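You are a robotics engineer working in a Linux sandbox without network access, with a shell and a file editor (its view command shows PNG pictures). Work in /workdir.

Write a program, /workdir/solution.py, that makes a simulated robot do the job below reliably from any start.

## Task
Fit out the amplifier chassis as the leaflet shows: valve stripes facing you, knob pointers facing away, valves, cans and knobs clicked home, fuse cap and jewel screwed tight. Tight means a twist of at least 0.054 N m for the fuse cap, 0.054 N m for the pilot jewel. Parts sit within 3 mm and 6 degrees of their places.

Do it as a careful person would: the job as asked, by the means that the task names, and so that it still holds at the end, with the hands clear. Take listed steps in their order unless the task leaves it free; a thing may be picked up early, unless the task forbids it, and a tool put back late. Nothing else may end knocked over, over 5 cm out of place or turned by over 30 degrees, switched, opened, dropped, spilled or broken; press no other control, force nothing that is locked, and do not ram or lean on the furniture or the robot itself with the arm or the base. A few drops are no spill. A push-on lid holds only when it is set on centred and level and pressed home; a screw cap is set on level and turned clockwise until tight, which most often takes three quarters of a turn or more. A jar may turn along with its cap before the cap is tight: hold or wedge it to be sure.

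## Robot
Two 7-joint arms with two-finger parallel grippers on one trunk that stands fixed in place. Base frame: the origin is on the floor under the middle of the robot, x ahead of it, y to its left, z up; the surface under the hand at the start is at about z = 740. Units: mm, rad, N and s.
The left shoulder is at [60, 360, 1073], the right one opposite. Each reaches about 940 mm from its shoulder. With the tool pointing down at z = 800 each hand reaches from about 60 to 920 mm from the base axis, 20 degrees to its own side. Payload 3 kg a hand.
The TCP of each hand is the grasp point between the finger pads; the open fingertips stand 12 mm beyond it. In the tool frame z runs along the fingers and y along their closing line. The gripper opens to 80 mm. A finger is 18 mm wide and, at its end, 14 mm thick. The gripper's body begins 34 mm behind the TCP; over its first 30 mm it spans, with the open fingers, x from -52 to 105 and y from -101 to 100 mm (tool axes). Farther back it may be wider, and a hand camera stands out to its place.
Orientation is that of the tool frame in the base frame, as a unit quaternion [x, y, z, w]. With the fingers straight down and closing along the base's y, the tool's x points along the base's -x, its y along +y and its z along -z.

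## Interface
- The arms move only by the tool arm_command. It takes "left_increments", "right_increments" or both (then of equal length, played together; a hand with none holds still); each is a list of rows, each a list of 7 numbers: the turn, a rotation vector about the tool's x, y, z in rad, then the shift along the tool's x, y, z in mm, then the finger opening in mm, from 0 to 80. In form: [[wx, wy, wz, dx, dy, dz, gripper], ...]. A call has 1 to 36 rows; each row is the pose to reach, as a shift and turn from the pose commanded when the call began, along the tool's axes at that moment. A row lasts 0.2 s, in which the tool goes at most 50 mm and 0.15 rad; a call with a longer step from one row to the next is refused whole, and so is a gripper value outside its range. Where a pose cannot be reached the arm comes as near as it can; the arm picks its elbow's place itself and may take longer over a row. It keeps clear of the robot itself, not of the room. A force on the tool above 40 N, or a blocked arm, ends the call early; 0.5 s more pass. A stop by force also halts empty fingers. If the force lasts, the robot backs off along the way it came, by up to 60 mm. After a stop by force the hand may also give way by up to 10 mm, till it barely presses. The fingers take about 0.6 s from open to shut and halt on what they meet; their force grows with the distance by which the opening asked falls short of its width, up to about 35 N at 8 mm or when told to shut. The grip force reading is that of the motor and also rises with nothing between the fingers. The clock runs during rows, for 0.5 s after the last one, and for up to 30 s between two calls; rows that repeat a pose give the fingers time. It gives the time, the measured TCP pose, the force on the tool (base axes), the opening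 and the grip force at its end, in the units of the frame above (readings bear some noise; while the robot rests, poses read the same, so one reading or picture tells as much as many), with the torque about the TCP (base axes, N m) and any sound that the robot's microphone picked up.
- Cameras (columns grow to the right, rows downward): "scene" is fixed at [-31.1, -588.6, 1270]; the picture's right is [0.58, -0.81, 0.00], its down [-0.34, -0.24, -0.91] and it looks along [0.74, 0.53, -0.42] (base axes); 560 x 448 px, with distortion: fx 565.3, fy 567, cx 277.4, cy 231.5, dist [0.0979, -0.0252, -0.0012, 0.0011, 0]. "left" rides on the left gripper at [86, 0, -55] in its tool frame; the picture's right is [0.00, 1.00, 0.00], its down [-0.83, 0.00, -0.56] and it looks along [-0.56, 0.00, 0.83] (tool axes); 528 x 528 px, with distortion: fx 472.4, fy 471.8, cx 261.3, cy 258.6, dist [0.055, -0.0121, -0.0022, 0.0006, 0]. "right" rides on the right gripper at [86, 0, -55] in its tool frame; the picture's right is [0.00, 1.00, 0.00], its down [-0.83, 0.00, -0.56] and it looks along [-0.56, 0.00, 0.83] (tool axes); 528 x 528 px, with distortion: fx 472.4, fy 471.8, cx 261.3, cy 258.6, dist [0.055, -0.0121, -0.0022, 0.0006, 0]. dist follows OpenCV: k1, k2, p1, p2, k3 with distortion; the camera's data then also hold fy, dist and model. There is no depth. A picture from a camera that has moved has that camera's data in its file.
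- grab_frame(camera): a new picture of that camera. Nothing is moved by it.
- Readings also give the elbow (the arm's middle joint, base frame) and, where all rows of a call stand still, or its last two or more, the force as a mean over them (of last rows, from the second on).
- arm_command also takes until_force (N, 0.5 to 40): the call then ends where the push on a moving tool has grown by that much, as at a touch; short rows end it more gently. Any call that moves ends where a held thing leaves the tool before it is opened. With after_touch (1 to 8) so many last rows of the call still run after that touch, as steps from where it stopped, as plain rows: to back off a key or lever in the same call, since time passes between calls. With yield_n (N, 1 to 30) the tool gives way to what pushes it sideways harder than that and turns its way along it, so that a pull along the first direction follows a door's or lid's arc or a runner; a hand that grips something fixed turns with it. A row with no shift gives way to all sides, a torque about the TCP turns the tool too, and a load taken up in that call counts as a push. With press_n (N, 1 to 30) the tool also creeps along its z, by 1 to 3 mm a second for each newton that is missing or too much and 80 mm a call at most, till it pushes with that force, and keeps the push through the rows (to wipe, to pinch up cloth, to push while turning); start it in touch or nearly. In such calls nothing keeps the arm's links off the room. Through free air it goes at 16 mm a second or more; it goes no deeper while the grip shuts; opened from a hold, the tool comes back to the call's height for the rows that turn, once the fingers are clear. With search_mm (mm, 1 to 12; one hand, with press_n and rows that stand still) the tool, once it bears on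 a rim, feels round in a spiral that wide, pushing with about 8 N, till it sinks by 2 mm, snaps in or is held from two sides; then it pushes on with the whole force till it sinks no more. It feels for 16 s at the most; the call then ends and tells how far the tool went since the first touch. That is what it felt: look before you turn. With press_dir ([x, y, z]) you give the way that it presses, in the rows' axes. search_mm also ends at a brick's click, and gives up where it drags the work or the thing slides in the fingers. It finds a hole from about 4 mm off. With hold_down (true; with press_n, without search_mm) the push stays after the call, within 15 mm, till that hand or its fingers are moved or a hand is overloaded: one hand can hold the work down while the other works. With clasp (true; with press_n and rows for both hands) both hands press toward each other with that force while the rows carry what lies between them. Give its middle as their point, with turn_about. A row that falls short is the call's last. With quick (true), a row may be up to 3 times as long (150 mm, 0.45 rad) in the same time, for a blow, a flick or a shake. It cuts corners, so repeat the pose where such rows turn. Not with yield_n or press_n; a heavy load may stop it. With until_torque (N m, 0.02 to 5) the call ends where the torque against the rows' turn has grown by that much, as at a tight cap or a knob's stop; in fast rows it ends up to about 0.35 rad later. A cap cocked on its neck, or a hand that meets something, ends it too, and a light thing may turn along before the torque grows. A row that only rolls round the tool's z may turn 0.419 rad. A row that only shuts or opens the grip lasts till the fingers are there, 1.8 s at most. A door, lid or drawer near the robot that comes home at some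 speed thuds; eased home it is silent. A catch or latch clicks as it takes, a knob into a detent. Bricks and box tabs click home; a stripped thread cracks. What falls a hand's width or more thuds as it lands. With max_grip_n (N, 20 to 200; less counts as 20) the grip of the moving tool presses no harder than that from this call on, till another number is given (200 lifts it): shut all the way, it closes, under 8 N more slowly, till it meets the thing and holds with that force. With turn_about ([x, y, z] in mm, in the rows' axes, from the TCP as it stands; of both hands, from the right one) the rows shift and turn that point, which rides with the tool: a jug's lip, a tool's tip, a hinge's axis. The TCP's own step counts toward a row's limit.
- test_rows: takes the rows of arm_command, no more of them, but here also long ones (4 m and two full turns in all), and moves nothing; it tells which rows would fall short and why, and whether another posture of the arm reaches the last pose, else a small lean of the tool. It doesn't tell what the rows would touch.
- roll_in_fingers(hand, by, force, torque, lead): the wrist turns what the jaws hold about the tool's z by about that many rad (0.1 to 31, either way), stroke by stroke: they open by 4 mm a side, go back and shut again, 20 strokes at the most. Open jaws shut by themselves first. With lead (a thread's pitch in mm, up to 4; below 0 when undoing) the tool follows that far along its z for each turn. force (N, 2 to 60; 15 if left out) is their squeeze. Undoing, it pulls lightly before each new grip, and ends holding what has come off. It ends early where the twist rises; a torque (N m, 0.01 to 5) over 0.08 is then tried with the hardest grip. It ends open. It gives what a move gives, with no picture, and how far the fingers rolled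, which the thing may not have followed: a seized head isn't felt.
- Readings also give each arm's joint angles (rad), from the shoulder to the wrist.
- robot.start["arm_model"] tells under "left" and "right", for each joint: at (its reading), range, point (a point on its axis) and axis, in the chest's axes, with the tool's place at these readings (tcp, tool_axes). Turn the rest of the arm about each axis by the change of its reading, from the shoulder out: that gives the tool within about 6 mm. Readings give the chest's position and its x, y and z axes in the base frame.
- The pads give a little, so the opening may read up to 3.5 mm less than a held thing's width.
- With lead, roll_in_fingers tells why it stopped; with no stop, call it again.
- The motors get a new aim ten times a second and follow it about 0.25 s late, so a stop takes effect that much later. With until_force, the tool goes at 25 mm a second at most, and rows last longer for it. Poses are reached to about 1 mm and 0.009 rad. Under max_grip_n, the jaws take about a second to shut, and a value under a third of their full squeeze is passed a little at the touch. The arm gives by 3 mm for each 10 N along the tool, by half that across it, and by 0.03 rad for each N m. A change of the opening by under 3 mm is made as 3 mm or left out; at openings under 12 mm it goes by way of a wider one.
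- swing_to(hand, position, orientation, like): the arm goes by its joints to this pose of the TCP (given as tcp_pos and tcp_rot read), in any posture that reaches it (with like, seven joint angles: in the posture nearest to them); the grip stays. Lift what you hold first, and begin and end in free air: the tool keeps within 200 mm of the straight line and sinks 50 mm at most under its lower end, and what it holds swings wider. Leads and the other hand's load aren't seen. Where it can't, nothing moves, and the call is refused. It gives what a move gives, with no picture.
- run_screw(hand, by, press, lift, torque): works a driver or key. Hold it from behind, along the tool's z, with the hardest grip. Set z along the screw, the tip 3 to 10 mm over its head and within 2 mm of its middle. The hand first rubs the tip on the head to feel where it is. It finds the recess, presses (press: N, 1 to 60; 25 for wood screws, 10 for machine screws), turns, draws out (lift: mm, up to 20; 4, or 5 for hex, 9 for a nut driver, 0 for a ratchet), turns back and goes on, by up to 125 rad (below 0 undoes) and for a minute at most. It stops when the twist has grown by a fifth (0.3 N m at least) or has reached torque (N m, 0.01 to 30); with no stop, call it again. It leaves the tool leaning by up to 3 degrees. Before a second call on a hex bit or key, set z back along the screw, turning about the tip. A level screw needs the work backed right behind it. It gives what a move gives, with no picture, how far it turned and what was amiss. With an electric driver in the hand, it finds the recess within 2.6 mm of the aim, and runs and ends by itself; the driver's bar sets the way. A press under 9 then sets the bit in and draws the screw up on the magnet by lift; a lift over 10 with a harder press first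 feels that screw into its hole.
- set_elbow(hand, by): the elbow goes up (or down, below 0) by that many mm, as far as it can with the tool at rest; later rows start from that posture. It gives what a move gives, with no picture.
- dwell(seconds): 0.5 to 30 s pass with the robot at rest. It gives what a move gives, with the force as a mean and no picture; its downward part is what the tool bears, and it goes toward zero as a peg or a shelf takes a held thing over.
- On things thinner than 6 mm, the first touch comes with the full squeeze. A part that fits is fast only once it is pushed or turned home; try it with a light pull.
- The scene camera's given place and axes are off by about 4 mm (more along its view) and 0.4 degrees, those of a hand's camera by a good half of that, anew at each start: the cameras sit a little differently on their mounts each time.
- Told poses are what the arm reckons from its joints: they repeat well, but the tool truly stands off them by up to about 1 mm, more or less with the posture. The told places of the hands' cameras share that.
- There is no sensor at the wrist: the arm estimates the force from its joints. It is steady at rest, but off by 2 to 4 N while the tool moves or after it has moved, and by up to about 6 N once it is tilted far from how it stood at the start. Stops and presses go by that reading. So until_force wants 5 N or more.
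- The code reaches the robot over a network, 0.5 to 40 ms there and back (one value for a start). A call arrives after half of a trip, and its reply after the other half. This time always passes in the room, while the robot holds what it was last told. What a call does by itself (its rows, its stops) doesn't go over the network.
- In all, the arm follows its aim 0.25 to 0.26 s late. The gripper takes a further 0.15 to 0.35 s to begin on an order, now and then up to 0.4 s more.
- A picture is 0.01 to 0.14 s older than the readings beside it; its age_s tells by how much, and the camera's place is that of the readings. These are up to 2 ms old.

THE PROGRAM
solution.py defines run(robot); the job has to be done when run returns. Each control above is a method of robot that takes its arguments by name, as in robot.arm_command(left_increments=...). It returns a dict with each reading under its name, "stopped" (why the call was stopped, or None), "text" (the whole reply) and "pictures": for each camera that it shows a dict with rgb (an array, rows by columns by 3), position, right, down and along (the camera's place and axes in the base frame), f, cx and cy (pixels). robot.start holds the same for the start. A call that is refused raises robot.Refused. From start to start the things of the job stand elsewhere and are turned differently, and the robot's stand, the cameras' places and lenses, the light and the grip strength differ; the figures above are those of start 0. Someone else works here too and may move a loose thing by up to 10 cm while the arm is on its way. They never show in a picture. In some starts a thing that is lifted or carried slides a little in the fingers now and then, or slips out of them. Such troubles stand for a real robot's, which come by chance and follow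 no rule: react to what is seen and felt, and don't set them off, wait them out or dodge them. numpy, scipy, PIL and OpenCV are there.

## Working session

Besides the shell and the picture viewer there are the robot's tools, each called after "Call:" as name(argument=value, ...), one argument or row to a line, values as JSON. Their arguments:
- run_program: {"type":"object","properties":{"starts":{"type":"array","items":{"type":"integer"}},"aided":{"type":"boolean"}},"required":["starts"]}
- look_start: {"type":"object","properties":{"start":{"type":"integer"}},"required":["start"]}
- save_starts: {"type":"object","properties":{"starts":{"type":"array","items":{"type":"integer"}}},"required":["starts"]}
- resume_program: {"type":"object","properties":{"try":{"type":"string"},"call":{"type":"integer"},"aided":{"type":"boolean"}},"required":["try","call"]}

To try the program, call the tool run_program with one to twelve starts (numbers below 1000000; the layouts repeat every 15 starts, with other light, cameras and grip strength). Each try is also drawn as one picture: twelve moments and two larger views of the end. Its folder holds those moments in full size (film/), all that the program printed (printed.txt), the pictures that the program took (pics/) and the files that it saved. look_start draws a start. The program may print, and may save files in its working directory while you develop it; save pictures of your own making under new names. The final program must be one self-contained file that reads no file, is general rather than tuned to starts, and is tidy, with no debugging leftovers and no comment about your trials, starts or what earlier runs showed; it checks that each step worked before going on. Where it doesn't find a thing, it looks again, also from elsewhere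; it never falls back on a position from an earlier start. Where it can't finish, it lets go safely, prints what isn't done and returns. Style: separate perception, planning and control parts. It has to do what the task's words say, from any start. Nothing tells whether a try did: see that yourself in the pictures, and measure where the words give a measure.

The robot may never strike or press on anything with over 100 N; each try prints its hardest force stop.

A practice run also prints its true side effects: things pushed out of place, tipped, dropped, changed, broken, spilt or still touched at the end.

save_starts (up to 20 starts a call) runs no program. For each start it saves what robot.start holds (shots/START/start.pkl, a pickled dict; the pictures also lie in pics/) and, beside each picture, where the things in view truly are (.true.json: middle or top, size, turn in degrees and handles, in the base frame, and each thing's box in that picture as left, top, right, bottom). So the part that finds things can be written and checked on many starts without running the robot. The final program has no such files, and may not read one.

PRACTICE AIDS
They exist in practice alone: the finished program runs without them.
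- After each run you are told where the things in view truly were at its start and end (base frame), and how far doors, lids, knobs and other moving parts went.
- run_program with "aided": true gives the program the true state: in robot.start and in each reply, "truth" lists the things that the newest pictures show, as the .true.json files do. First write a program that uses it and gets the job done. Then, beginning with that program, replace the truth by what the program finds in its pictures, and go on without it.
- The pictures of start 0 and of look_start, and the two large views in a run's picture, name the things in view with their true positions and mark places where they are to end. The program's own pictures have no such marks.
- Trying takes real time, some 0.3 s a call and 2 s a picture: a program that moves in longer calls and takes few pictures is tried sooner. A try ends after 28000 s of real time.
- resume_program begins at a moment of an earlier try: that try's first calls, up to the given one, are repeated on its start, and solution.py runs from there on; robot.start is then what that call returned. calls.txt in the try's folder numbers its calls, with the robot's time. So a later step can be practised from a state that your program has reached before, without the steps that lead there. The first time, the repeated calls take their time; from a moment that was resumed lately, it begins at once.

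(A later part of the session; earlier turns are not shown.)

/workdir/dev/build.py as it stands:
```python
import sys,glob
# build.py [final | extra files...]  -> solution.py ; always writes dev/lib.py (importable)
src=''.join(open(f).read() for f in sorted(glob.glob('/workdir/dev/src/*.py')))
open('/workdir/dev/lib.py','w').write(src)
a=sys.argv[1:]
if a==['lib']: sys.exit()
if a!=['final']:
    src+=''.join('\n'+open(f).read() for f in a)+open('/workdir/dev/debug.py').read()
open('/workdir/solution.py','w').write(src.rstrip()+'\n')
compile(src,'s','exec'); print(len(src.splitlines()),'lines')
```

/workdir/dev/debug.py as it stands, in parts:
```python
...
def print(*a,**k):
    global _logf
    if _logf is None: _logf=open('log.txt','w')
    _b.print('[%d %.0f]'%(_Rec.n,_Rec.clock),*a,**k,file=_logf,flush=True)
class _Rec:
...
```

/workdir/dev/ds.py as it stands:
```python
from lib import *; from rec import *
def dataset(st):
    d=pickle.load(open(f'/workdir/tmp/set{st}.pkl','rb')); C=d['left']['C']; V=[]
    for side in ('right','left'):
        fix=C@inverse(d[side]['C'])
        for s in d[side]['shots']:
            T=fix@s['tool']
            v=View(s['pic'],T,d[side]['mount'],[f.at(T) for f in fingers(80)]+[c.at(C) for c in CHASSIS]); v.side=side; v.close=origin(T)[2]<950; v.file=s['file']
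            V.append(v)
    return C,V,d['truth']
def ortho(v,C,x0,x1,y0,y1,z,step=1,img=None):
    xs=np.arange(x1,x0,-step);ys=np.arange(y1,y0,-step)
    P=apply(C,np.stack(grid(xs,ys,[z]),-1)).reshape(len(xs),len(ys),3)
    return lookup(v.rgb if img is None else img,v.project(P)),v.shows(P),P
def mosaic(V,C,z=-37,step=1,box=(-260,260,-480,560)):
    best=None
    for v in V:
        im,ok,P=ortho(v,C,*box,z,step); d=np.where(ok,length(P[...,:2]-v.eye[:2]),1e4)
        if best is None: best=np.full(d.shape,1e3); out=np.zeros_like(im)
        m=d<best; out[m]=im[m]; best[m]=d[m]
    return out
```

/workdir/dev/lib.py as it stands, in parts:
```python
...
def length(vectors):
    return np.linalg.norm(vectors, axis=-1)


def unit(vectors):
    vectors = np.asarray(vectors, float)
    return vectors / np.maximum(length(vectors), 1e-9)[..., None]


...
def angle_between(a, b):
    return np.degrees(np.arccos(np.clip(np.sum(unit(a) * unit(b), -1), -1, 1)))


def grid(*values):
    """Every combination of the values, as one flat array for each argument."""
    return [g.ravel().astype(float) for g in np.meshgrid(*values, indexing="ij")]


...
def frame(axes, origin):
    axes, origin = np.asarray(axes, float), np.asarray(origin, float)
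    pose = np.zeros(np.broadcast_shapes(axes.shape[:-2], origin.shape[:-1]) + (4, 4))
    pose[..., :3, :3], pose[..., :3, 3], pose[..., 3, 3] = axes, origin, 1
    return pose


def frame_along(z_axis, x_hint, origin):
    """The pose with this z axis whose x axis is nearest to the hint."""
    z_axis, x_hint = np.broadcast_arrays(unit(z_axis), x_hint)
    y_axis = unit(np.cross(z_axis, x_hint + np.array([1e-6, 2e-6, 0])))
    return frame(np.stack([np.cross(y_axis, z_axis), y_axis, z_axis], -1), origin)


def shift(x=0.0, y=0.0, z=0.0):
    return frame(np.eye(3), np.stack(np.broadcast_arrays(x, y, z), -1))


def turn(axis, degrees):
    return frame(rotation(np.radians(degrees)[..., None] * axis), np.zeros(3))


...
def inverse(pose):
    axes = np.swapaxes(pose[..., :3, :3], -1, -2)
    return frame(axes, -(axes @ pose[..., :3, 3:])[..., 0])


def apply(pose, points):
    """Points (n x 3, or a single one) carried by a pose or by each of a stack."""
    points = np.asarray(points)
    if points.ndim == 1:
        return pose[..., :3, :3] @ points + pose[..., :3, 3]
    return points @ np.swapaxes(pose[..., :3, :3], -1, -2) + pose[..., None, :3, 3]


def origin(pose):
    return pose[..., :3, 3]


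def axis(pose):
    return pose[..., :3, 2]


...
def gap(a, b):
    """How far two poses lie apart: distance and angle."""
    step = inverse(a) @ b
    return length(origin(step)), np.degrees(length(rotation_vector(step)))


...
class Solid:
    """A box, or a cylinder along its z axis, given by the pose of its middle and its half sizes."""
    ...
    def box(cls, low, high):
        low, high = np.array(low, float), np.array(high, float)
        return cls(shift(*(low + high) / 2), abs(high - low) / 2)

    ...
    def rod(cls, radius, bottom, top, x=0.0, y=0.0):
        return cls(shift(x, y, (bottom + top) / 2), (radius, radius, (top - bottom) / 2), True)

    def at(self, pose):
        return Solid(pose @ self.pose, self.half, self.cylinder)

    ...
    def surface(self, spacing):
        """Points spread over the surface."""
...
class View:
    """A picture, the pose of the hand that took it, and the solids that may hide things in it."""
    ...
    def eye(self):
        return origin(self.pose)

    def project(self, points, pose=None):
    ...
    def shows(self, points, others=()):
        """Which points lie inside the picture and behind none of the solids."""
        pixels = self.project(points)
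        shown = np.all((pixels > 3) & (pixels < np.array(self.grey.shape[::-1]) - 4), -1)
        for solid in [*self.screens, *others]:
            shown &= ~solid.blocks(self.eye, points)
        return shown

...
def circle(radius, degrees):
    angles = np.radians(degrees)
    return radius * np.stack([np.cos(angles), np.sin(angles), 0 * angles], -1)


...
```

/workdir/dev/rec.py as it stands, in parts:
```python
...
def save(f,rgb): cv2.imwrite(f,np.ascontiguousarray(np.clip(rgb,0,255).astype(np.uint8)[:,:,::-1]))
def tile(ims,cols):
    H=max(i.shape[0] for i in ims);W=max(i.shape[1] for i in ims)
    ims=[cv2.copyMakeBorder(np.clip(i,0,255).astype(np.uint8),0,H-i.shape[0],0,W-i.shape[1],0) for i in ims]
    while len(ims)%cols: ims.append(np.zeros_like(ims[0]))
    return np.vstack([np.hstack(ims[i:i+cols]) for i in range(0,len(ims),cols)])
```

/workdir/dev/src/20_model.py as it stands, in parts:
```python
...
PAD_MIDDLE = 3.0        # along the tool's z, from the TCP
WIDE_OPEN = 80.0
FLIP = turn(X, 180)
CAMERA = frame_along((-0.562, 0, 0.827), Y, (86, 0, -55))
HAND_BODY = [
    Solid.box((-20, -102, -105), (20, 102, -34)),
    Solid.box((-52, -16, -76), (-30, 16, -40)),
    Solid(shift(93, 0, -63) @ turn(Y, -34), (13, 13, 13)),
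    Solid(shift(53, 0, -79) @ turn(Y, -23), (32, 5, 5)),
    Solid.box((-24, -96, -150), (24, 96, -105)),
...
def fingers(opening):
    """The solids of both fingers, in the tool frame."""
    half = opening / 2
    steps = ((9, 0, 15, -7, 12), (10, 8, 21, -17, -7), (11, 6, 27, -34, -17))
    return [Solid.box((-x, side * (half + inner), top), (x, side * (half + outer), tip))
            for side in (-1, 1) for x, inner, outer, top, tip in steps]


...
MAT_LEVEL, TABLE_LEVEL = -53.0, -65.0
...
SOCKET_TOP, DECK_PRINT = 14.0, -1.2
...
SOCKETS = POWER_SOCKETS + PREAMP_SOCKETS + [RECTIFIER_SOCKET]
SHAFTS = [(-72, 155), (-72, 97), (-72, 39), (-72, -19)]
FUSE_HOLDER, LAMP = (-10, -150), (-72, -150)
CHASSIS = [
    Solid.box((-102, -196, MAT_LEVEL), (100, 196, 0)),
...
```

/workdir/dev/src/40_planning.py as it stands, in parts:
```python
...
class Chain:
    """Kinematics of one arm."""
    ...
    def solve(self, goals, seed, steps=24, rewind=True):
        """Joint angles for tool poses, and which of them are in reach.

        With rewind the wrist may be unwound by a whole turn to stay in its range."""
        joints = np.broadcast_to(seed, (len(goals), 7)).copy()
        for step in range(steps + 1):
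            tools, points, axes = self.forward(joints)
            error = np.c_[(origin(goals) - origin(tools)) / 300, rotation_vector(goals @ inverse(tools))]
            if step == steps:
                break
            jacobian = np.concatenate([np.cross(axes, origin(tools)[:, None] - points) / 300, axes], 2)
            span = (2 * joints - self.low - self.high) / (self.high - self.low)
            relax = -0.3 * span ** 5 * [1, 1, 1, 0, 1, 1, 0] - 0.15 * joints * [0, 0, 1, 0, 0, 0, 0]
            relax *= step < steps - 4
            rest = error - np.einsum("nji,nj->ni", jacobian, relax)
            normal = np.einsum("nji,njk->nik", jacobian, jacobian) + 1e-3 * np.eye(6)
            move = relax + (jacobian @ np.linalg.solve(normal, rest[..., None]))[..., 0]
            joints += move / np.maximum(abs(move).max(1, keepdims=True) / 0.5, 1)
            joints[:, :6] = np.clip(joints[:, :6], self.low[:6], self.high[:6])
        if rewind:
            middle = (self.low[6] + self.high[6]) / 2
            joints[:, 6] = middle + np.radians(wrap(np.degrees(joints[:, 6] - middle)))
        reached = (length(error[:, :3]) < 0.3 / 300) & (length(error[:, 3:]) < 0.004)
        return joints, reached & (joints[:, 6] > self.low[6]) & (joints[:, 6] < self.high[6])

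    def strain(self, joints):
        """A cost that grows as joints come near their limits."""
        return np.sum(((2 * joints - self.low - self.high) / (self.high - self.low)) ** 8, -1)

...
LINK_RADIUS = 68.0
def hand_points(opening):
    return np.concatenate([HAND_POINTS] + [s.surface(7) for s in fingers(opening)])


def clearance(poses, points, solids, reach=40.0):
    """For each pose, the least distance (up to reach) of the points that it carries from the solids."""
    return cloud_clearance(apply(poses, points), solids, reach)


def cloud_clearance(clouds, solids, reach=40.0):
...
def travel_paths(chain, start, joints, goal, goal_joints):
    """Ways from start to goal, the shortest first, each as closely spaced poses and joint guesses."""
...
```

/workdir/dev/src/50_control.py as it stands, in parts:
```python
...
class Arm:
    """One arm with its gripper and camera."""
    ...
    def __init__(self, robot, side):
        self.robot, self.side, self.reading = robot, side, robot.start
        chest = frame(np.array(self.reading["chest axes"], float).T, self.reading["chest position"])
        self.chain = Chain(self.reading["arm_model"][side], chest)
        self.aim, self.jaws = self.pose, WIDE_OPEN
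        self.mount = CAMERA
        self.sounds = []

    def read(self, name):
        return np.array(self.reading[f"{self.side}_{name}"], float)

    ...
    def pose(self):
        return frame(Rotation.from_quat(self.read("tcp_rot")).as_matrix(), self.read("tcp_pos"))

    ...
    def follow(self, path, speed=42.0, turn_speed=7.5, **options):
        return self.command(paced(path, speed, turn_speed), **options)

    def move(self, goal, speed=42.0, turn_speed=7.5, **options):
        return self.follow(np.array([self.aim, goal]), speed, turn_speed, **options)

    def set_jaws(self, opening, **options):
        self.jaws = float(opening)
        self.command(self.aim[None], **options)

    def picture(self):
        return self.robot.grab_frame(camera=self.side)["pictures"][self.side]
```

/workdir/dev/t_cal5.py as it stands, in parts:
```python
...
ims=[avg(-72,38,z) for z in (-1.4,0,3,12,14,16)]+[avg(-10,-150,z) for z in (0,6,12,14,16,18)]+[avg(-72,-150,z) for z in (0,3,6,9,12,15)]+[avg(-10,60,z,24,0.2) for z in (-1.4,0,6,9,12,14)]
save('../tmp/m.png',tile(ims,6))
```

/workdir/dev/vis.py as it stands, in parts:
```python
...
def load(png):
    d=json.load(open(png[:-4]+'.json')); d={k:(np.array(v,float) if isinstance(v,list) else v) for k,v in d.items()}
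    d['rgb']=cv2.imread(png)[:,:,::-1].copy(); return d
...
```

View /workdir/tmp/m.png

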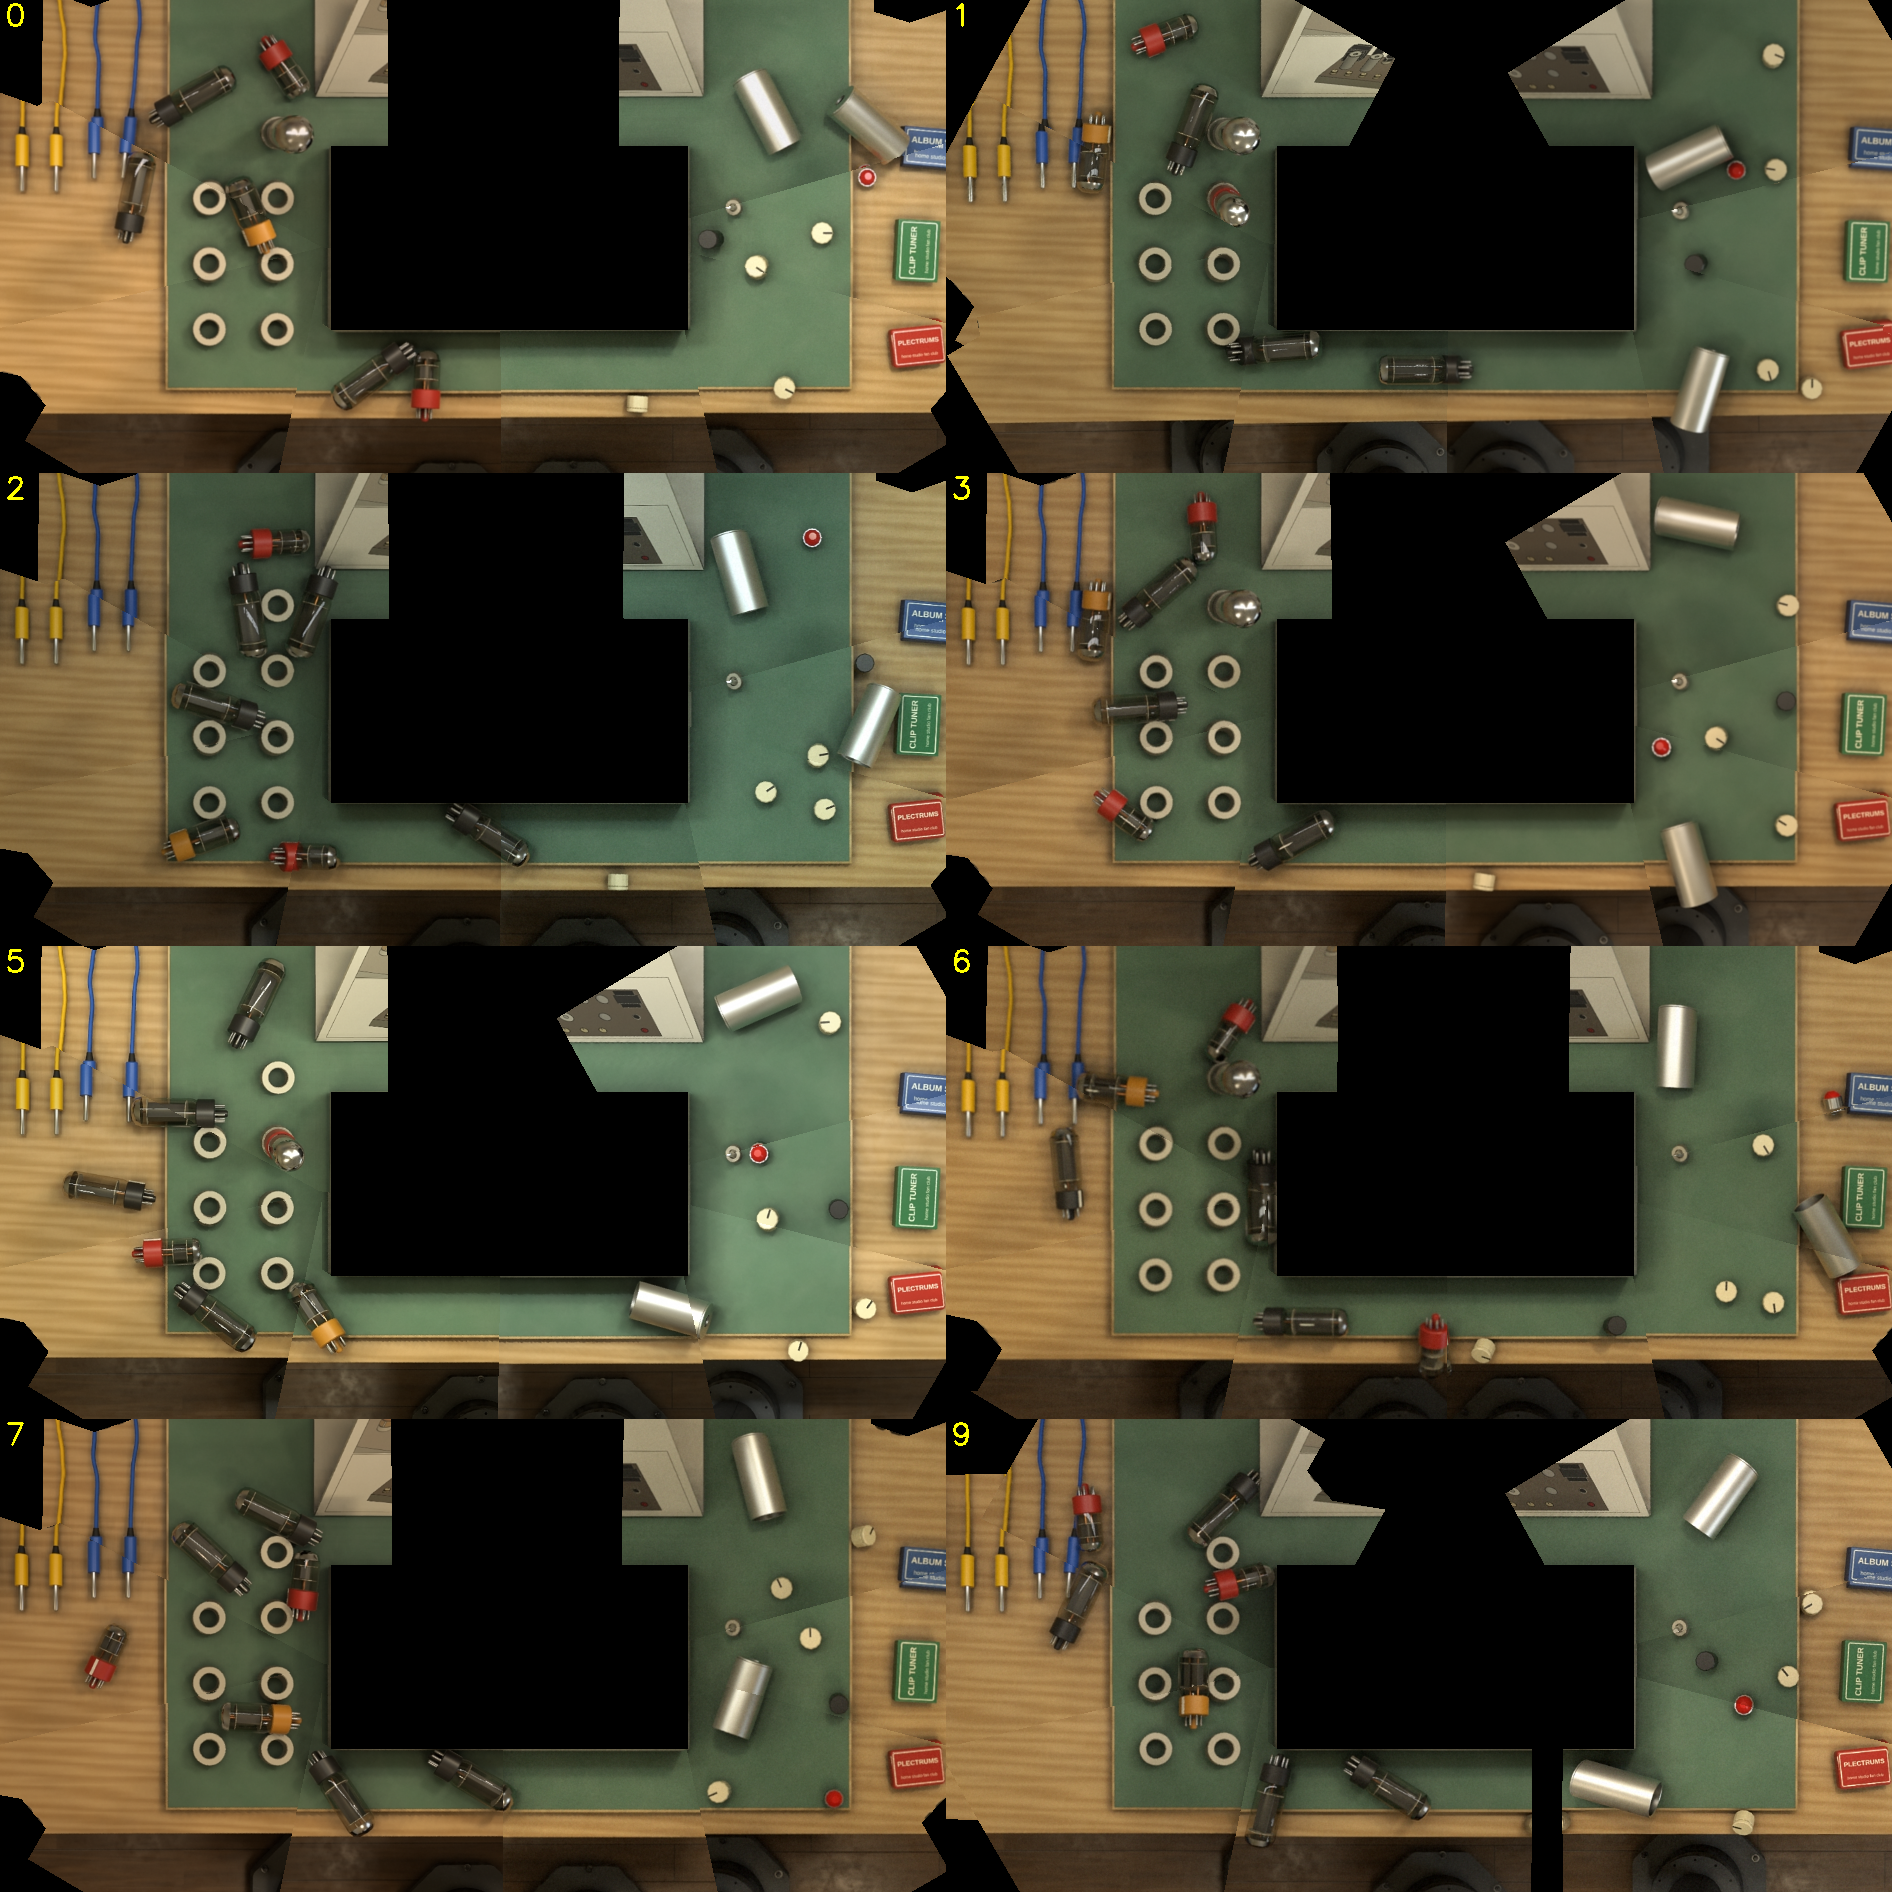

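```bash
cd /workdir/dev; python3 - <<'E'
from ds import *
V=[]
for st in range(12):
    C,W,T=dataset(st)
    d=pickle.load(open(f'/workdir/tmp/set{st}.pkl','rb'))
    for side in ('right','left'):
        for s in d[side]['cal']+d[side]['shots']:
            T=inverse(d[side]['C'])@s['tool']
            if origin(T)[2]<150: continue
            v=View(s['pic'],T,d[side]['mount'],[f.at(T) for f in fingers(80)]); v.rgb=s['pic']['rgb']; v.grey=v.grey.astype(np.float16); V.append(v)
pickle.dump(V,open('../tmp/allviews.pkl','wb')); print(len(V))
E
cat > t_geo.py <<'E'
from ds import *
V=pickle.load(open('../tmp/allviews.pkl','rb'))
def avg(box,z,step,near=None,scr=()):
    ims=[]
    for v in V:
        c=np.array([(box[0]+box[1])/2,(box[2]+box[3])/2,z])
        if not v.shows(c[None]).all(): continue
        if near and length(v.eye[:2]-c[:2])>near: continue
        im,ok,P=ortho(v,np.eye(4),*box,z,step); ok=v.shows(P,scr)
        ims.append(np.where(ok[...,None],im,np.nan).astype(np.float16))
    ims=ims[::max(1,len(ims)//30)]
    im=np.nan_to_num(np.nanmedian(np.array(ims,np.float32),0)); im=np.ascontiguousarray(255*(im/255)**0.7)
    for x in range(int(np.ceil(box[0]/20))*20,box[1],20):
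        r=int((box[1]-x)/step); im[min(r,len(im)-1),::6]=(255,0,0); cv2.putText(im,str(x),(0,r),0,0.4,(255,255,0))
    for y in range(int(np.ceil(box[2]/20))*20,box[3],20):
        r=int((box[3]-y)/step); im[::6,min(r,im.shape[1]-1)]=(255,0,0); cv2.putText(im,str(y),(r-10,12),0,0.4,(255,255,0))
    cv2.putText(im,'z%g'%z,(40,40),0,0.7,(0,255,255),2)
    return im
if __name__=='__main__':
    import warnings; warnings.simplefilter('ignore')
    ims=[avg((0,170,100,280),z,0.35) for z in (65,58,-1,-37,-53)]+[avg((-130,40,-270,-90),z,0.35) for z in (-1,)]
    save('../tmp/m.png',tile(ims,3))
E
python3 t_geo.py
```

```text
273
```

View /workdir/tmp/m.png

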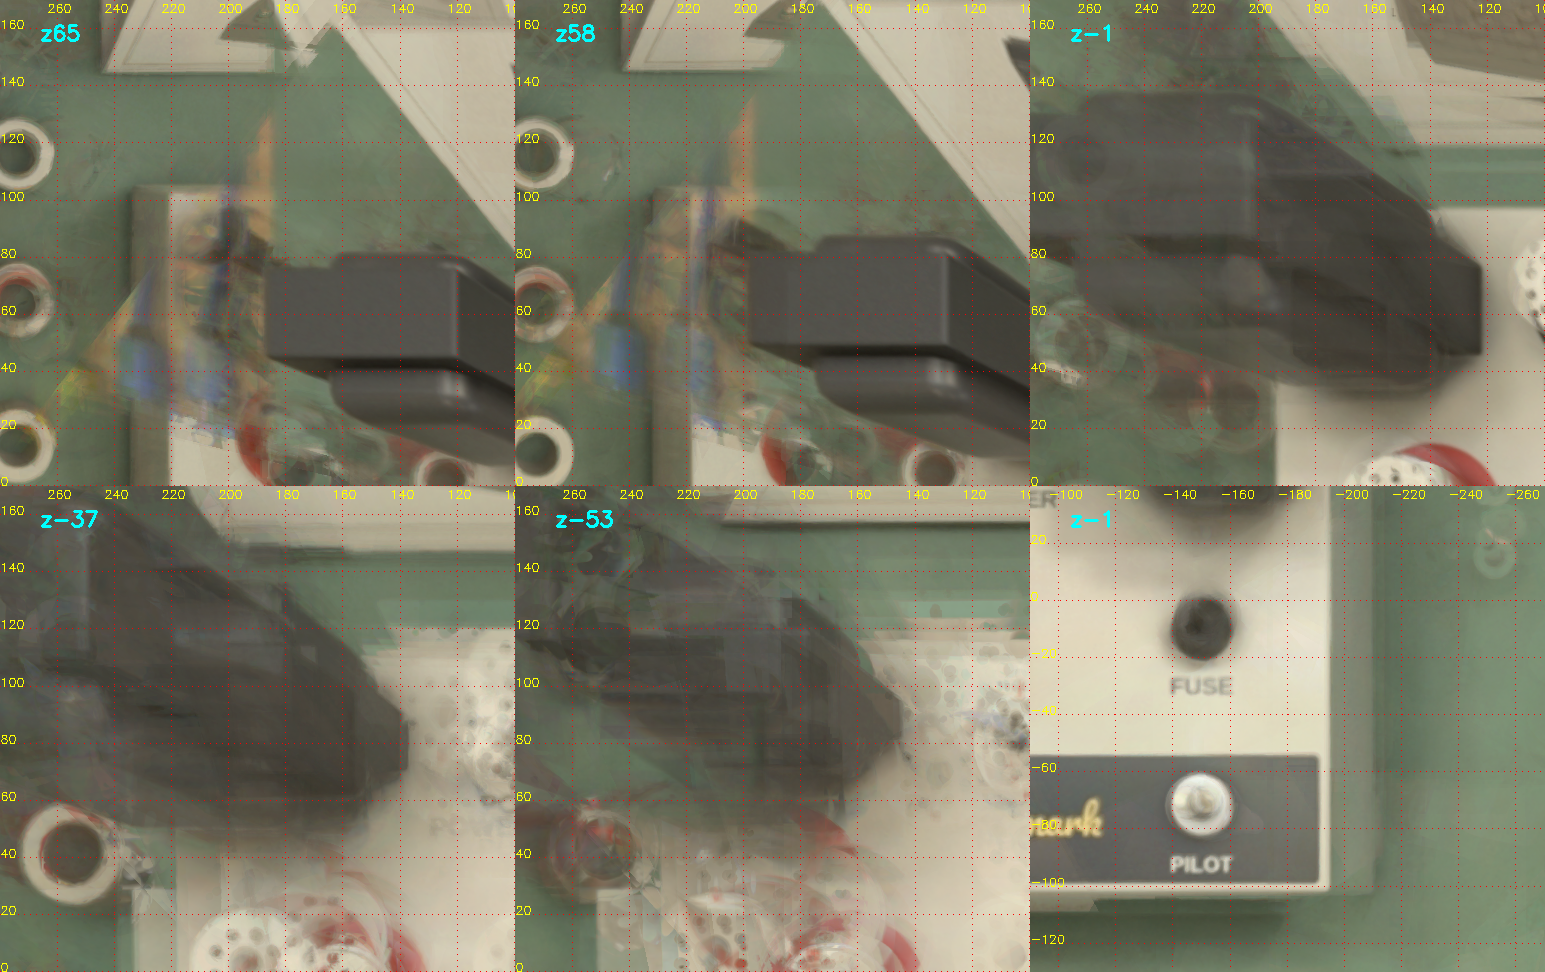

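```bash
cd /workdir/dev; cat > wire.py <<'E'
from ds import *
def draw_solid(im,v,s,sc,col=(0,255,0),off=(0,0)):
    h=s.half
    if s.cylinder:
        L=[apply(s.pose,circle(h[0],np.arange(0,361,15))+Z*z) for z in (-h[2],h[2])]
    else:
        L=[]
        for i in range(3):
            for a in (-1,1):
                for b in (-1,1):
                    p=np.zeros((12,3)); p[:,i]=np.linspace(-1,1,12); p[:,(i+1)%3]=a; p[:,(i+2)%3]=b; L.append(apply(s.pose,p*h))
    for l in L:
        uv=(v.project(l)-off+0.5)*sc-0.5
        cv2.polylines(im,[np.round(uv*8).astype(np.int32)],False,col,1,cv2.LINE_AA,3)
def big(v,sc,g=0.7): return np.ascontiguousarray(cv2.resize((255*(np.float32(v.rgb)/255)**g).astype(np.uint8),None,fx=sc,fy=sc,interpolation=cv2.INTER_CUBIC))
E
python3 - <<'E'
from wire import *
V=pickle.load(open('../tmp/allviews.pkl','rb'))
S=[Solid.box((-102,-195,-53),(98,195,-1.2))]
for s in (1,-1): S+=[Solid.box((46,s*123,-1),(77,s*187,65)),Solid.box((32,s*130,6),(92,s*180,58))]
S+=[Solid.rod(17,-53,-37,x,y) for x,y in [(114,255),(42,255),(-30,255),(-102,255),(42,327),(-30,327),(-102,327)]]
S+=[Solid.rod(7,-53,-41,31,-245),Solid.box((-172,-380,-65),(358,380,-53))]
S+=[Solid(shift(150,0,-53)@turn(Y,27)@shift(z=150),(0.5,205,150))]
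def pick(eye,k=0): return sorted(V,key=lambda v:length(v.eye-eye))[k]
ims=[]
for e,k in (((120,320,317),1),((110,-310,317),2),((-70,-100,240),0),((10,380,317),5)):
    v=pick(np.array(e),k); im=big(v,1.7)
    for s in S: draw_solid(im,v,s,1.7)
    ims.append(im)
save('../tmp/m.png',tile(ims,2))
E
```

```text
(no output)
```

View /workdir/tmp/m.png

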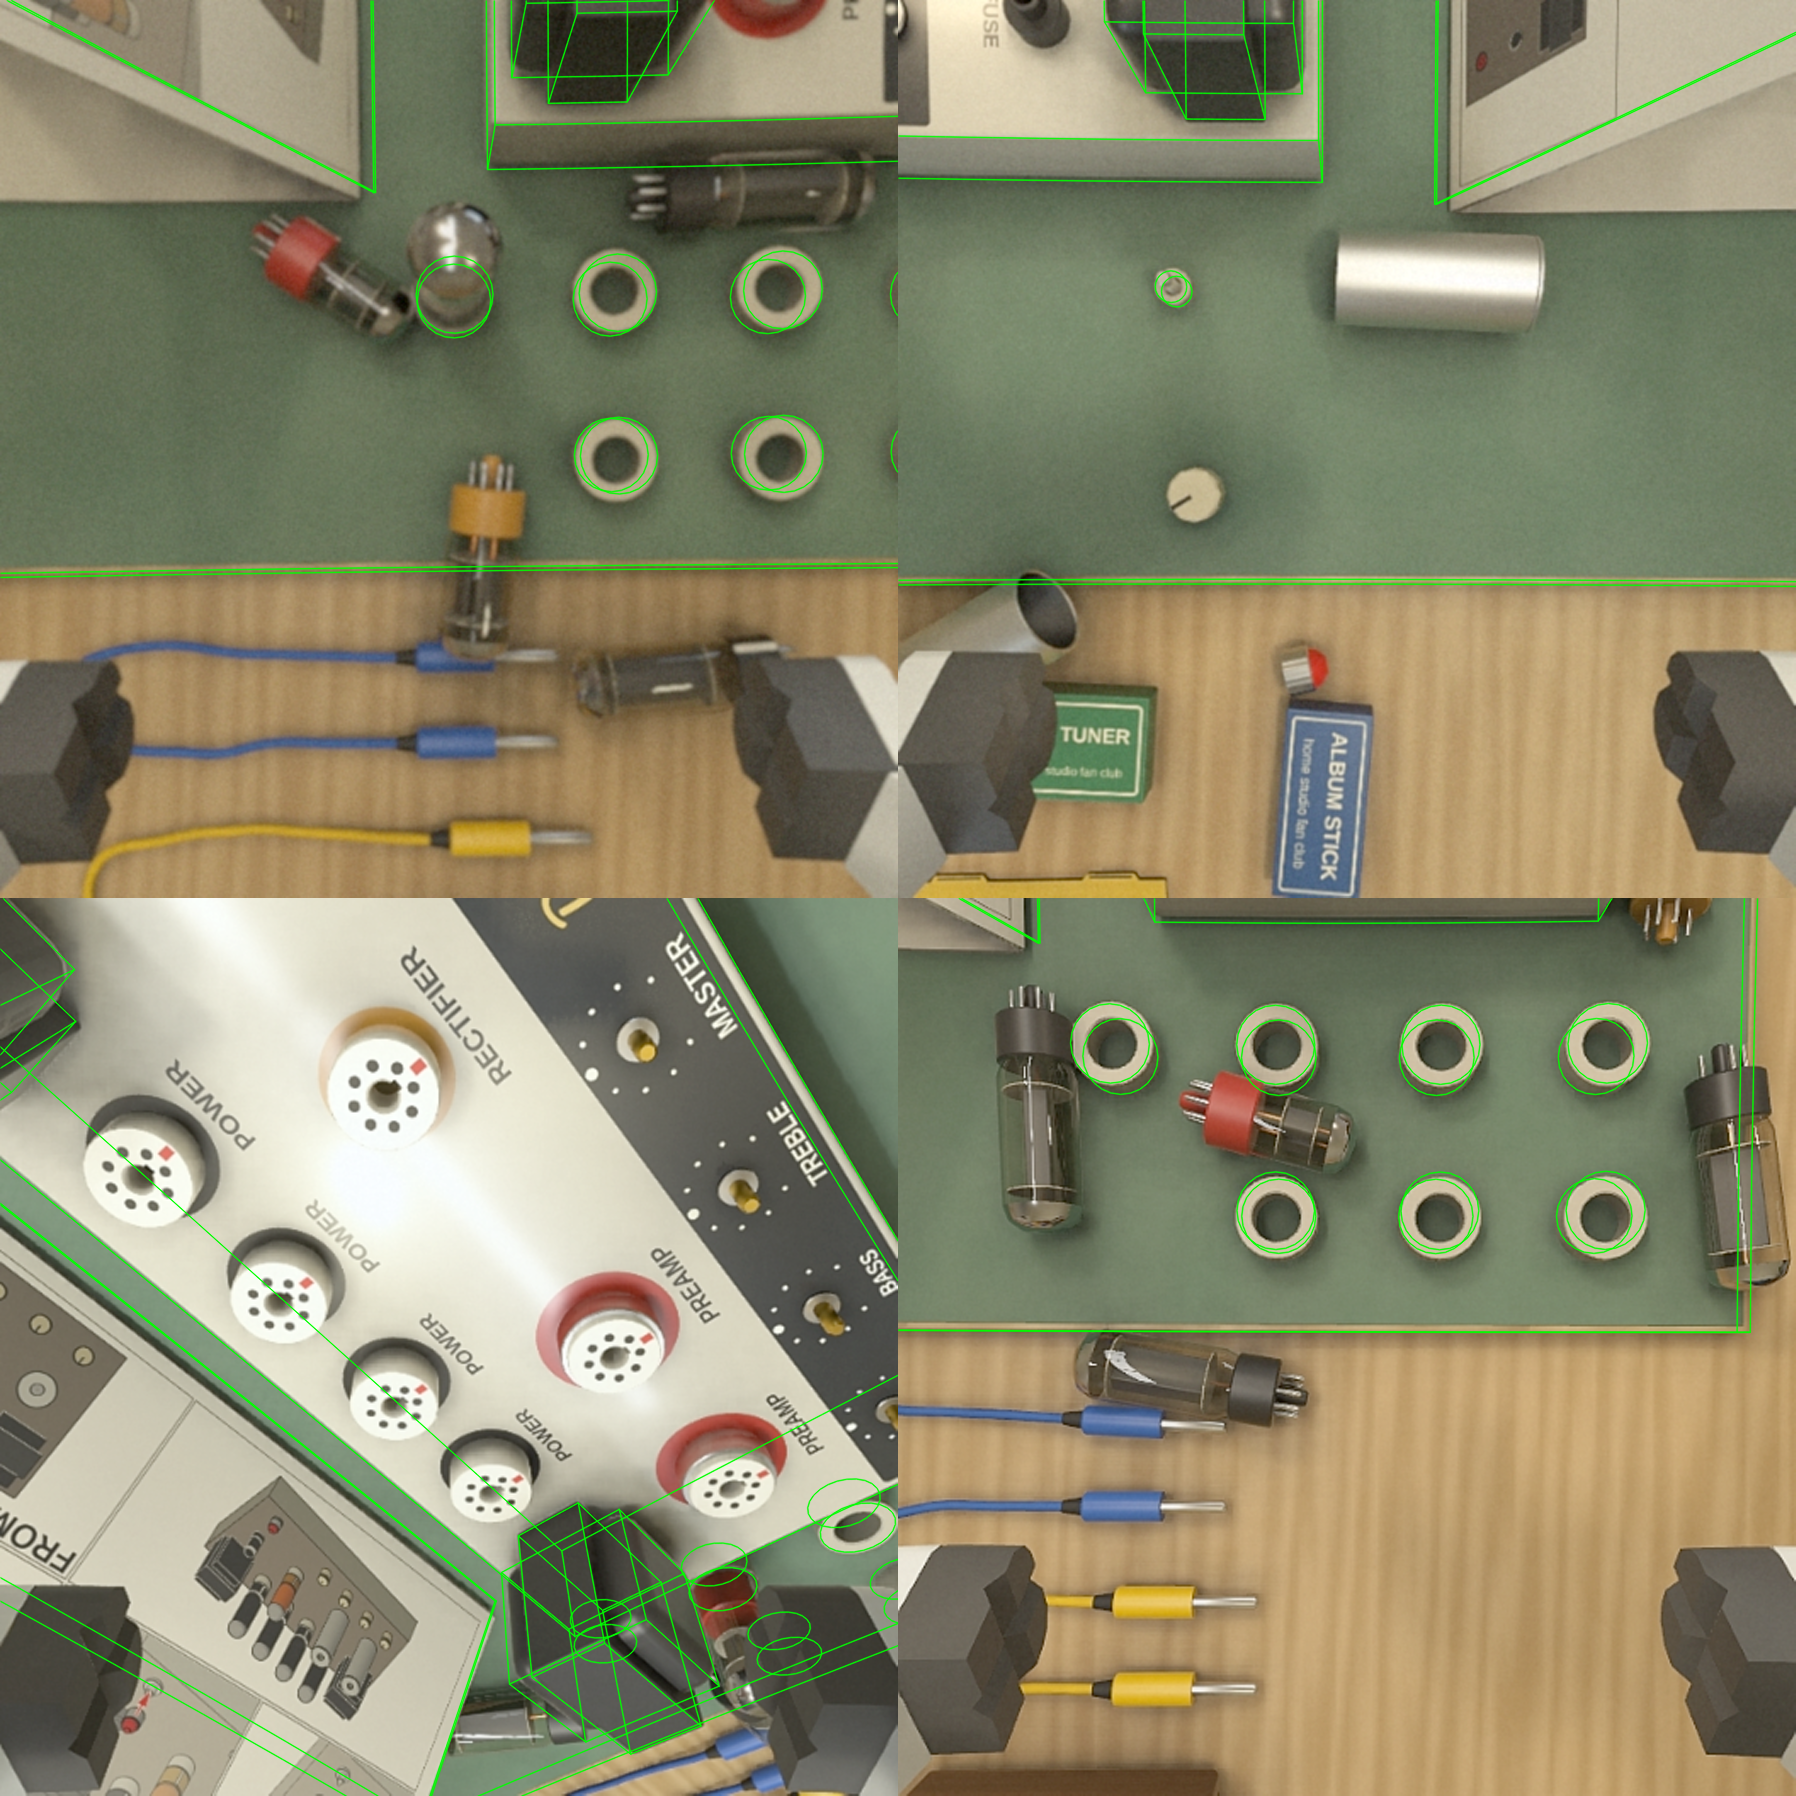

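```bash
cd /workdir; python3 - <<'E'
import re
p='dev/src/20_model.py'; s=open(p).read()
s=s[:s.index('CHASSIS = [')]+'''RINGS = [(114, 255), (42, 255), (-30, 255), (-102, 255), (42, 327), (-30, 327), (-102, 327)]
FUSE_STAND = (31, -245)
TABLE_EDGE = -203.0
TABLE = Solid.box((TABLE_EDGE, -1500, -110), (600, 1500, TABLE_LEVEL))
MAT = Solid.box((-172, -380, TABLE_LEVEL), (358, 380, MAT_LEVEL))
CHASSIS = [Solid.box((-102, -195, MAT_LEVEL), (98, 195, DECK_PRINT))] + [
    Solid.box((x0, side * y0, 0), (x1, side * y1, top))
    for side in (-1, 1) for x0, x1, y0, y1, top in ((46, 77, 123, 187, 65), (32, 92, 130, 180, 58))]
LEAFLET = Solid(shift(156, 0, MAT_LEVEL) @ turn(Y, 27) @ shift(40, 0, 150), (40, 209, 152))
STANDS = [Solid.rod(17.5, MAT_LEVEL, -37, *ring) for ring in RINGS] + [Solid.rod(8, MAT_LEVEL, -41, *FUSE_STAND)]
FITTINGS = ([Solid.rod(17, 0, SOCKET_TOP, *socket) for socket in SOCKETS]
            + [Solid.rod(3, 0, 14, *shaft) for shaft in SHAFTS]
            + [Solid.rod(10, 0, 18, *FUSE_HOLDER), Solid.rod(10, 0, 16, *LAMP)])
FIXTURES = [TABLE, MAT, LEAFLET, *CHASSIS, *STANDS, *FITTINGS]

'''
open(p,'w').write(s)
p='dev/src/50_control.py'; s=open(p).read()
s=s.replace('''        chest = frame(np.array(self.reading["chest axes"], float).T, self.reading["chest position"])
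        self.chain = Chain(self.reading["arm_model"][side], chest)
        self.aim, self.jaws = self.pose, WIDE_OPEN
        self.mount = CAMERA
        self.sounds = []
''','''        self.base = np.eye(4)
        self.aim, self.jaws, self.mount = self.pose, WIDE_OPEN, CAMERA
        self.chain, self.part, self.sounds = None, None, []
        self.reckon_from(np.eye(4))

    def reckon_from(self, place):
        """Makes this pose the origin of all poses that the arm takes and tells."""
        start = self.robot.start
        self.base, self.aim = inverse(place) @ self.base, inverse(place) @ self.aim
        chest = frame(np.array(start["chest axes"], float).T, start["chest position"])
        self.chain = Chain(start["arm_model"][self.side], self.base @ chest)
''').replace('return frame(Rotation.from_quat(self.read("tcp_rot"))','return self.base @ frame(Rotation.from_quat(self.read("tcp_rot"))')
open(p,'w').write(s)
p='dev/src/40_planning.py'; s=open(p).read()
s=s.replace("- 0.15 * joints * [0, 0, 1, 0, 0, 0, 0]","\n            relax[:, 2] += 0.15 * (0.6 * joints[:, 0] - joints[:, 2])").replace("0] \n","0]\n")
s+='''
def grasp_poses(stations, pitches, rolls):
    """Tool poses in a part's frame, the pads closing across its axis at the given heights.

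    At pitch 0 the fingers come from the top, at 90 from the side with the camera towards the
    bottom.  At roll 0 the camera (or the whole hand, when pitched) is on the side of the mark."""
    return shift(z=stations) @ turn(Z, rolls) @ turn(Y, pitches) @ FLIP @ shift(z=-PAD_MIDDLE)


def hand_solids(tool, opening):
    return [solid.at(tool) for solid in HAND_BODY + fingers(opening)]


def link_solids(chain, joints):
    wrist, *_, elbow = chain.links(joints[None])[0]
    half = length(elbow - wrist) / 2 + LINK_RADIUS * 0.8
    return [Solid(frame_along(elbow - wrist, X, (wrist + elbow) / 2), (LINK_RADIUS, LINK_RADIUS, half), True)]


def arm_solids(arm):
    """What an arm takes up as it stands, with the part that it holds."""
    load = arm.part.solids(arm.aim @ arm.part.grip) if arm.part else []
    return hand_solids(arm.aim, arm.opening) + link_solids(arm.chain, arm.joints) + load


def moving_points(arm):
    """Points of a hand and of the part that it holds, in the tool frame."""
    if arm.part is None:
        return hand_points(arm.jaws)
    return np.r_[hand_points(arm.part.kind.width), apply(arm.part.grip, arm.part.kind.points)]


def postures(arm, goals, obstacles):
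    """Joint angles for tool poses, and their cost: infinite if out of reach or if a link would touch."""
    joints, reached = arm.chain.solve(goals, arm.joints)
    if not reached.all():
        second, found = arm.chain.solve(goals[~reached], arm.chain.home)
        joints[~reached], reached[~reached] = second, found
    reached &= cloud_clearance(arm.chain.links(joints), obstacles, LINK_RADIUS + 20) > LINK_RADIUS + 5
    cost = arm.chain.strain(joints) + 0.25 * abs(joints - arm.joints).max(1)
    return joints, np.where(reached, cost, np.inf)


def plan_travel(arm, goal, goal_joints, obstacles, margin=12.0):
    """A path to the goal that keeps clear of the obstacles, or None."""
    points = moving_points(arm)
    ends = clearance(np.array([arm.aim, goal]), points, obstacles)
    for path, guesses in travel_paths(arm.chain, arm.aim, arm.joints, goal, goal_joints):
        from_ends = np.array([gap(end, path)[0] for end in (arm.aim, goal)])
        wanted = np.minimum(margin, (ends[:, None] - 1.5 + 0.15 * from_ends).min(0))
        if np.any(clearance(path, points, obstacles, margin + 1) < wanted):
            continue
        joints, reached = arm.chain.solve(path, guesses, 12, rewind=False)
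        links = cloud_clearance(arm.chain.links(joints), obstacles, LINK_RADIUS + 1)
        if reached[2:].all() and abs(np.diff(joints, axis=0)).max() < 0.45 and links[2:].min(initial=1e3) > LINK_RADIUS - 5:
            return path
    return None


def meeting_poses(holder, guest, visit):
    """Poses for a part at which its holder and the visiting hand both point inwards and down."""
    ways = {holder.side: axis(inverse(holder.part.grip)), guest.side: axis(visit)}
    across = unit(ways["right"] - ways["left"])
    opposed = angle_between(ways["right"], ways["left"]) > 150
    upright = frame_along(across, X if opposed else ways["right"] + ways["left"], np.zeros(3))
    level = frame_along(Y, -Z, np.zeros(3)) @ inverse(upright)
    pitches = np.arange(0, 360, 60) if opposed else (0, 30, 60)
    x, y, z, yaw, lean, pitch = grid([-110], [-40], (110, 160, 230), (-25, 0, 25), (-25, 0, 25), pitches)
    y = y + 0.5 * origin(holder.base)[1] + 40
    middle = (origin(visit) * Z + origin(inverse(holder.part.grip)) * Z) / 2
    poses = shift(x, y, z) @ turn(Z, yaw) @ turn(X, lean) @ turn(Y, -pitch) @ level @ shift(*-middle)
    return poses, z / 100 + (abs(yaw) + abs(lean)) / 100


def plan_meetings(holder, guest, visit, standoff, opening, obstacles):
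    """Pairs of tool poses and joint angles, the best first, for the guest to visit the held part."""
    poses, cost = meeting_poses(holder, guest, visit)
    poses = np.r_[poses, [holder.aim @ holder.part.grip]]
    cost = np.r_[cost, origin(poses[-1])[2] / 100 - 1.5]
    holds, visits = poses @ inverse(holder.part.grip), poses @ visit
    hold_joints, hold_cost = postures(holder, holds, obstacles)
    visit_joints, visit_cost = postures(guest, visits, obstacles)
    wait_joints, wait_cost = postures(guest, visits @ shift(z=-standoff), obstacles)
    cost = cost + hold_cost + visit_cost + 0.2 * wait_cost + np.where(abs(wait_joints - visit_joints).max(1) > 0.7, np.inf, 0)
    for i in np.argsort(cost)[:np.isfinite(cost).sum()]:
        links = guest.chain.links(visit_joints[i:i + 1])
        if (clearance(holds[i:i + 1], moving_points(holder), obstacles)[0] > 15
                and clearance(visits[i:i + 1], hand_points(opening), obstacles)[0] > 15
                and cloud_clearance(links, link_solids(holder.chain, hold_joints[i]), 200)[0] > LINK_RADIUS + 15):
            yield (holds[i], hold_joints[i]), (visits[i] @ shift(z=-standoff), wait_joints[i])

'''
open(p,'w').write(s)
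E
cat > dev/exp2.py <<'E'
class K:
    def __init__(s,L,w): s.length=L; s.width=w; s.body=[Solid.rod(16.5,14,L),Solid.rod(10,0,14)]; s.points=np.concatenate([b.surface(8) for b in s.body])
class P:
    def __init__(s,k): s.kind=k; s.grip=None
    def solids(s,pose): return [b.at(pose) for b in s.kind.body]
def run(robot):
    A={s:Arm(robot,s) for s in ('left','right')}; L,R=A['left'],A['right']; other={L:R,R:L}
    t=[t for t in robot.start['truth'] if t['name']=='amplifier chassis'][0]
    C=shift(t['centre'][0]+2,t['centre'][1],805)@turn(Z,t['yaw']+90)
    for a in A.values(): a.reckon_from(C)
    W=FIXTURES+[Solid.box((-200,200,-53),(230,450,-20))]
    def rep(a,tag):
        print(tag,a.side,origin(a.pose),np.round(gap(a.aim,a.pose),2),'op',a.opening,'F',a.read('force'),'q',np.round(a.joints,2).tolist())
    def go(a,goal,q=None):
        ob=W+arm_solids(other[a])
        if q is None:
            q,c=postures(a,goal[None],ob); q=q[0]
        path=plan_travel(a,goal,q,ob)
        if path is None: print('NO PATH'); return False
        ok=a.follow(path); rep(a,'go %s dq %s'%(ok,np.round(a.joints-q,2).tolist())); return ok
    def truth(name):
        T=[t for t in _Rec.truth if t['name']==name]; t=max(T,key=lambda t:t['centre'][2]); print('  TRUTH',apply(inverse(C),np.array(t['centre'])),t['yaw'],t['tilt'])
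        for a in A.values():
            if a.part: p=a.pose@a.part.grip; print('  MINE',apply(p,Z*a.part.kind.length/2),angle_between(axis(p),Z))
    def meet(h,visit,standoff,opening):
        g=other[h]
        for k,((hp,hq),(gp,gq)) in enumerate(plan_meetings(h,g,visit,standoff,opening,W)):
            if k>5: break
            if go(h,hp,hq) and go(g,gp,gq): return True
        print('NO MEETING'); return False
    def hand_over(h,s,b,r):
        g=other[h]; G=grasp_poses(s,b,r); part=h.part
        print('HANDOVER',s,b,r,'clear',clearance(G[None],hand_points(45),hand_solids(inverse(part.grip),33)))
        g.set_jaws(45)
        if not meet(h,G,55,45): return False
        g.picture(); h.picture()
        ok=g.move(h.aim@part.grip@G,speed=10,until_force=10); rep(g,'approach %s'%ok)
        g.picture()
        if not ok: 
            g.move(g.aim@shift(z=-60)); return False
        g.set_jaws(0); rep(g,'shut'); rep(h,'other') 
        h.set_jaws(45); rep(h,'open'); 
        h.part=None; g.part=part; part.grip=inverse(G)
        h.move(h.aim@shift(z=-70)); rep(h,'back'); g.picture(); truth(name)
        h.move(shift(0,120 if h is L else -120,30)@h.aim)
        return True
    def look(h,s,az,d=170,el=0):
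        g=other[h]; cam=shift(z=s)@turn(Z,az)@turn(Y,-el)@shift(x=d)@frame_along(-X,Y,np.zeros(3)); visit=cam@inverse(CAMERA)
        if meet(h,visit,0,80): g.picture(); truth(name); g.move(shift(0,100 if g is L else -100,30)@g.aim)
    park={'left':shift(380,560,1050)@turn(Y,180),'right':shift(380,-480,1050)@turn(Y,180)}
    go(R,inverse(C)@park['right'])
    st=[t for t in robot.start['truth'] if 'valve' in t['name'] and t['tilt']==0]
    V=int(robot.start['pictures']['scene']['rgb'].astype(int).sum())%2
    t=st[V%len(st)]; name=t['name']; n=t['size'][2]; print(t)
    part=P(K(n,33)); pose=inverse(C)@shift(*t['centre'])@shift(z=-n/2)@turn(Z,t['yaw']+270)
    G=grasp_poses(n-24,0,0 if n>100 else 25)
    L.set_jaws(50); go(L,pose@G@shift(z=-70)); L.picture(); L.move(pose@G,speed=15); L.set_jaws(0); rep(L,'shut'); L.part=part; part.grip=inverse(G)
    L.move(shift(z=90)@L.aim); L.picture()
    look(L,n/2,90); look(L,n/2,20)
    if hand_over(L,24,90,100):
        look(R,n/2,-60)
        if hand_over(R,n-24,0,0):
            if hand_over(L,24,180,90):
                hand_over(R,n-24,0,0)
    h=L if L.part else R
    if h is L: go(R,inverse(C)@park['right'])
    else: go(L,inverse(C)@park['left'])
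    if h is L and go(L,shift(62,84,40)@turn(Z,180)@inverse(part.grip)):
        L.picture(); truth(name)
        L.move(shift(z=-40)@L.aim,speed=5,until_force=8); rep(L,'touch'); L.set_jaws(45); L.move(shift(z=60)@L.aim)
E
python3 dev/build.py dev/exp2.py
```

```text
777 lines
```

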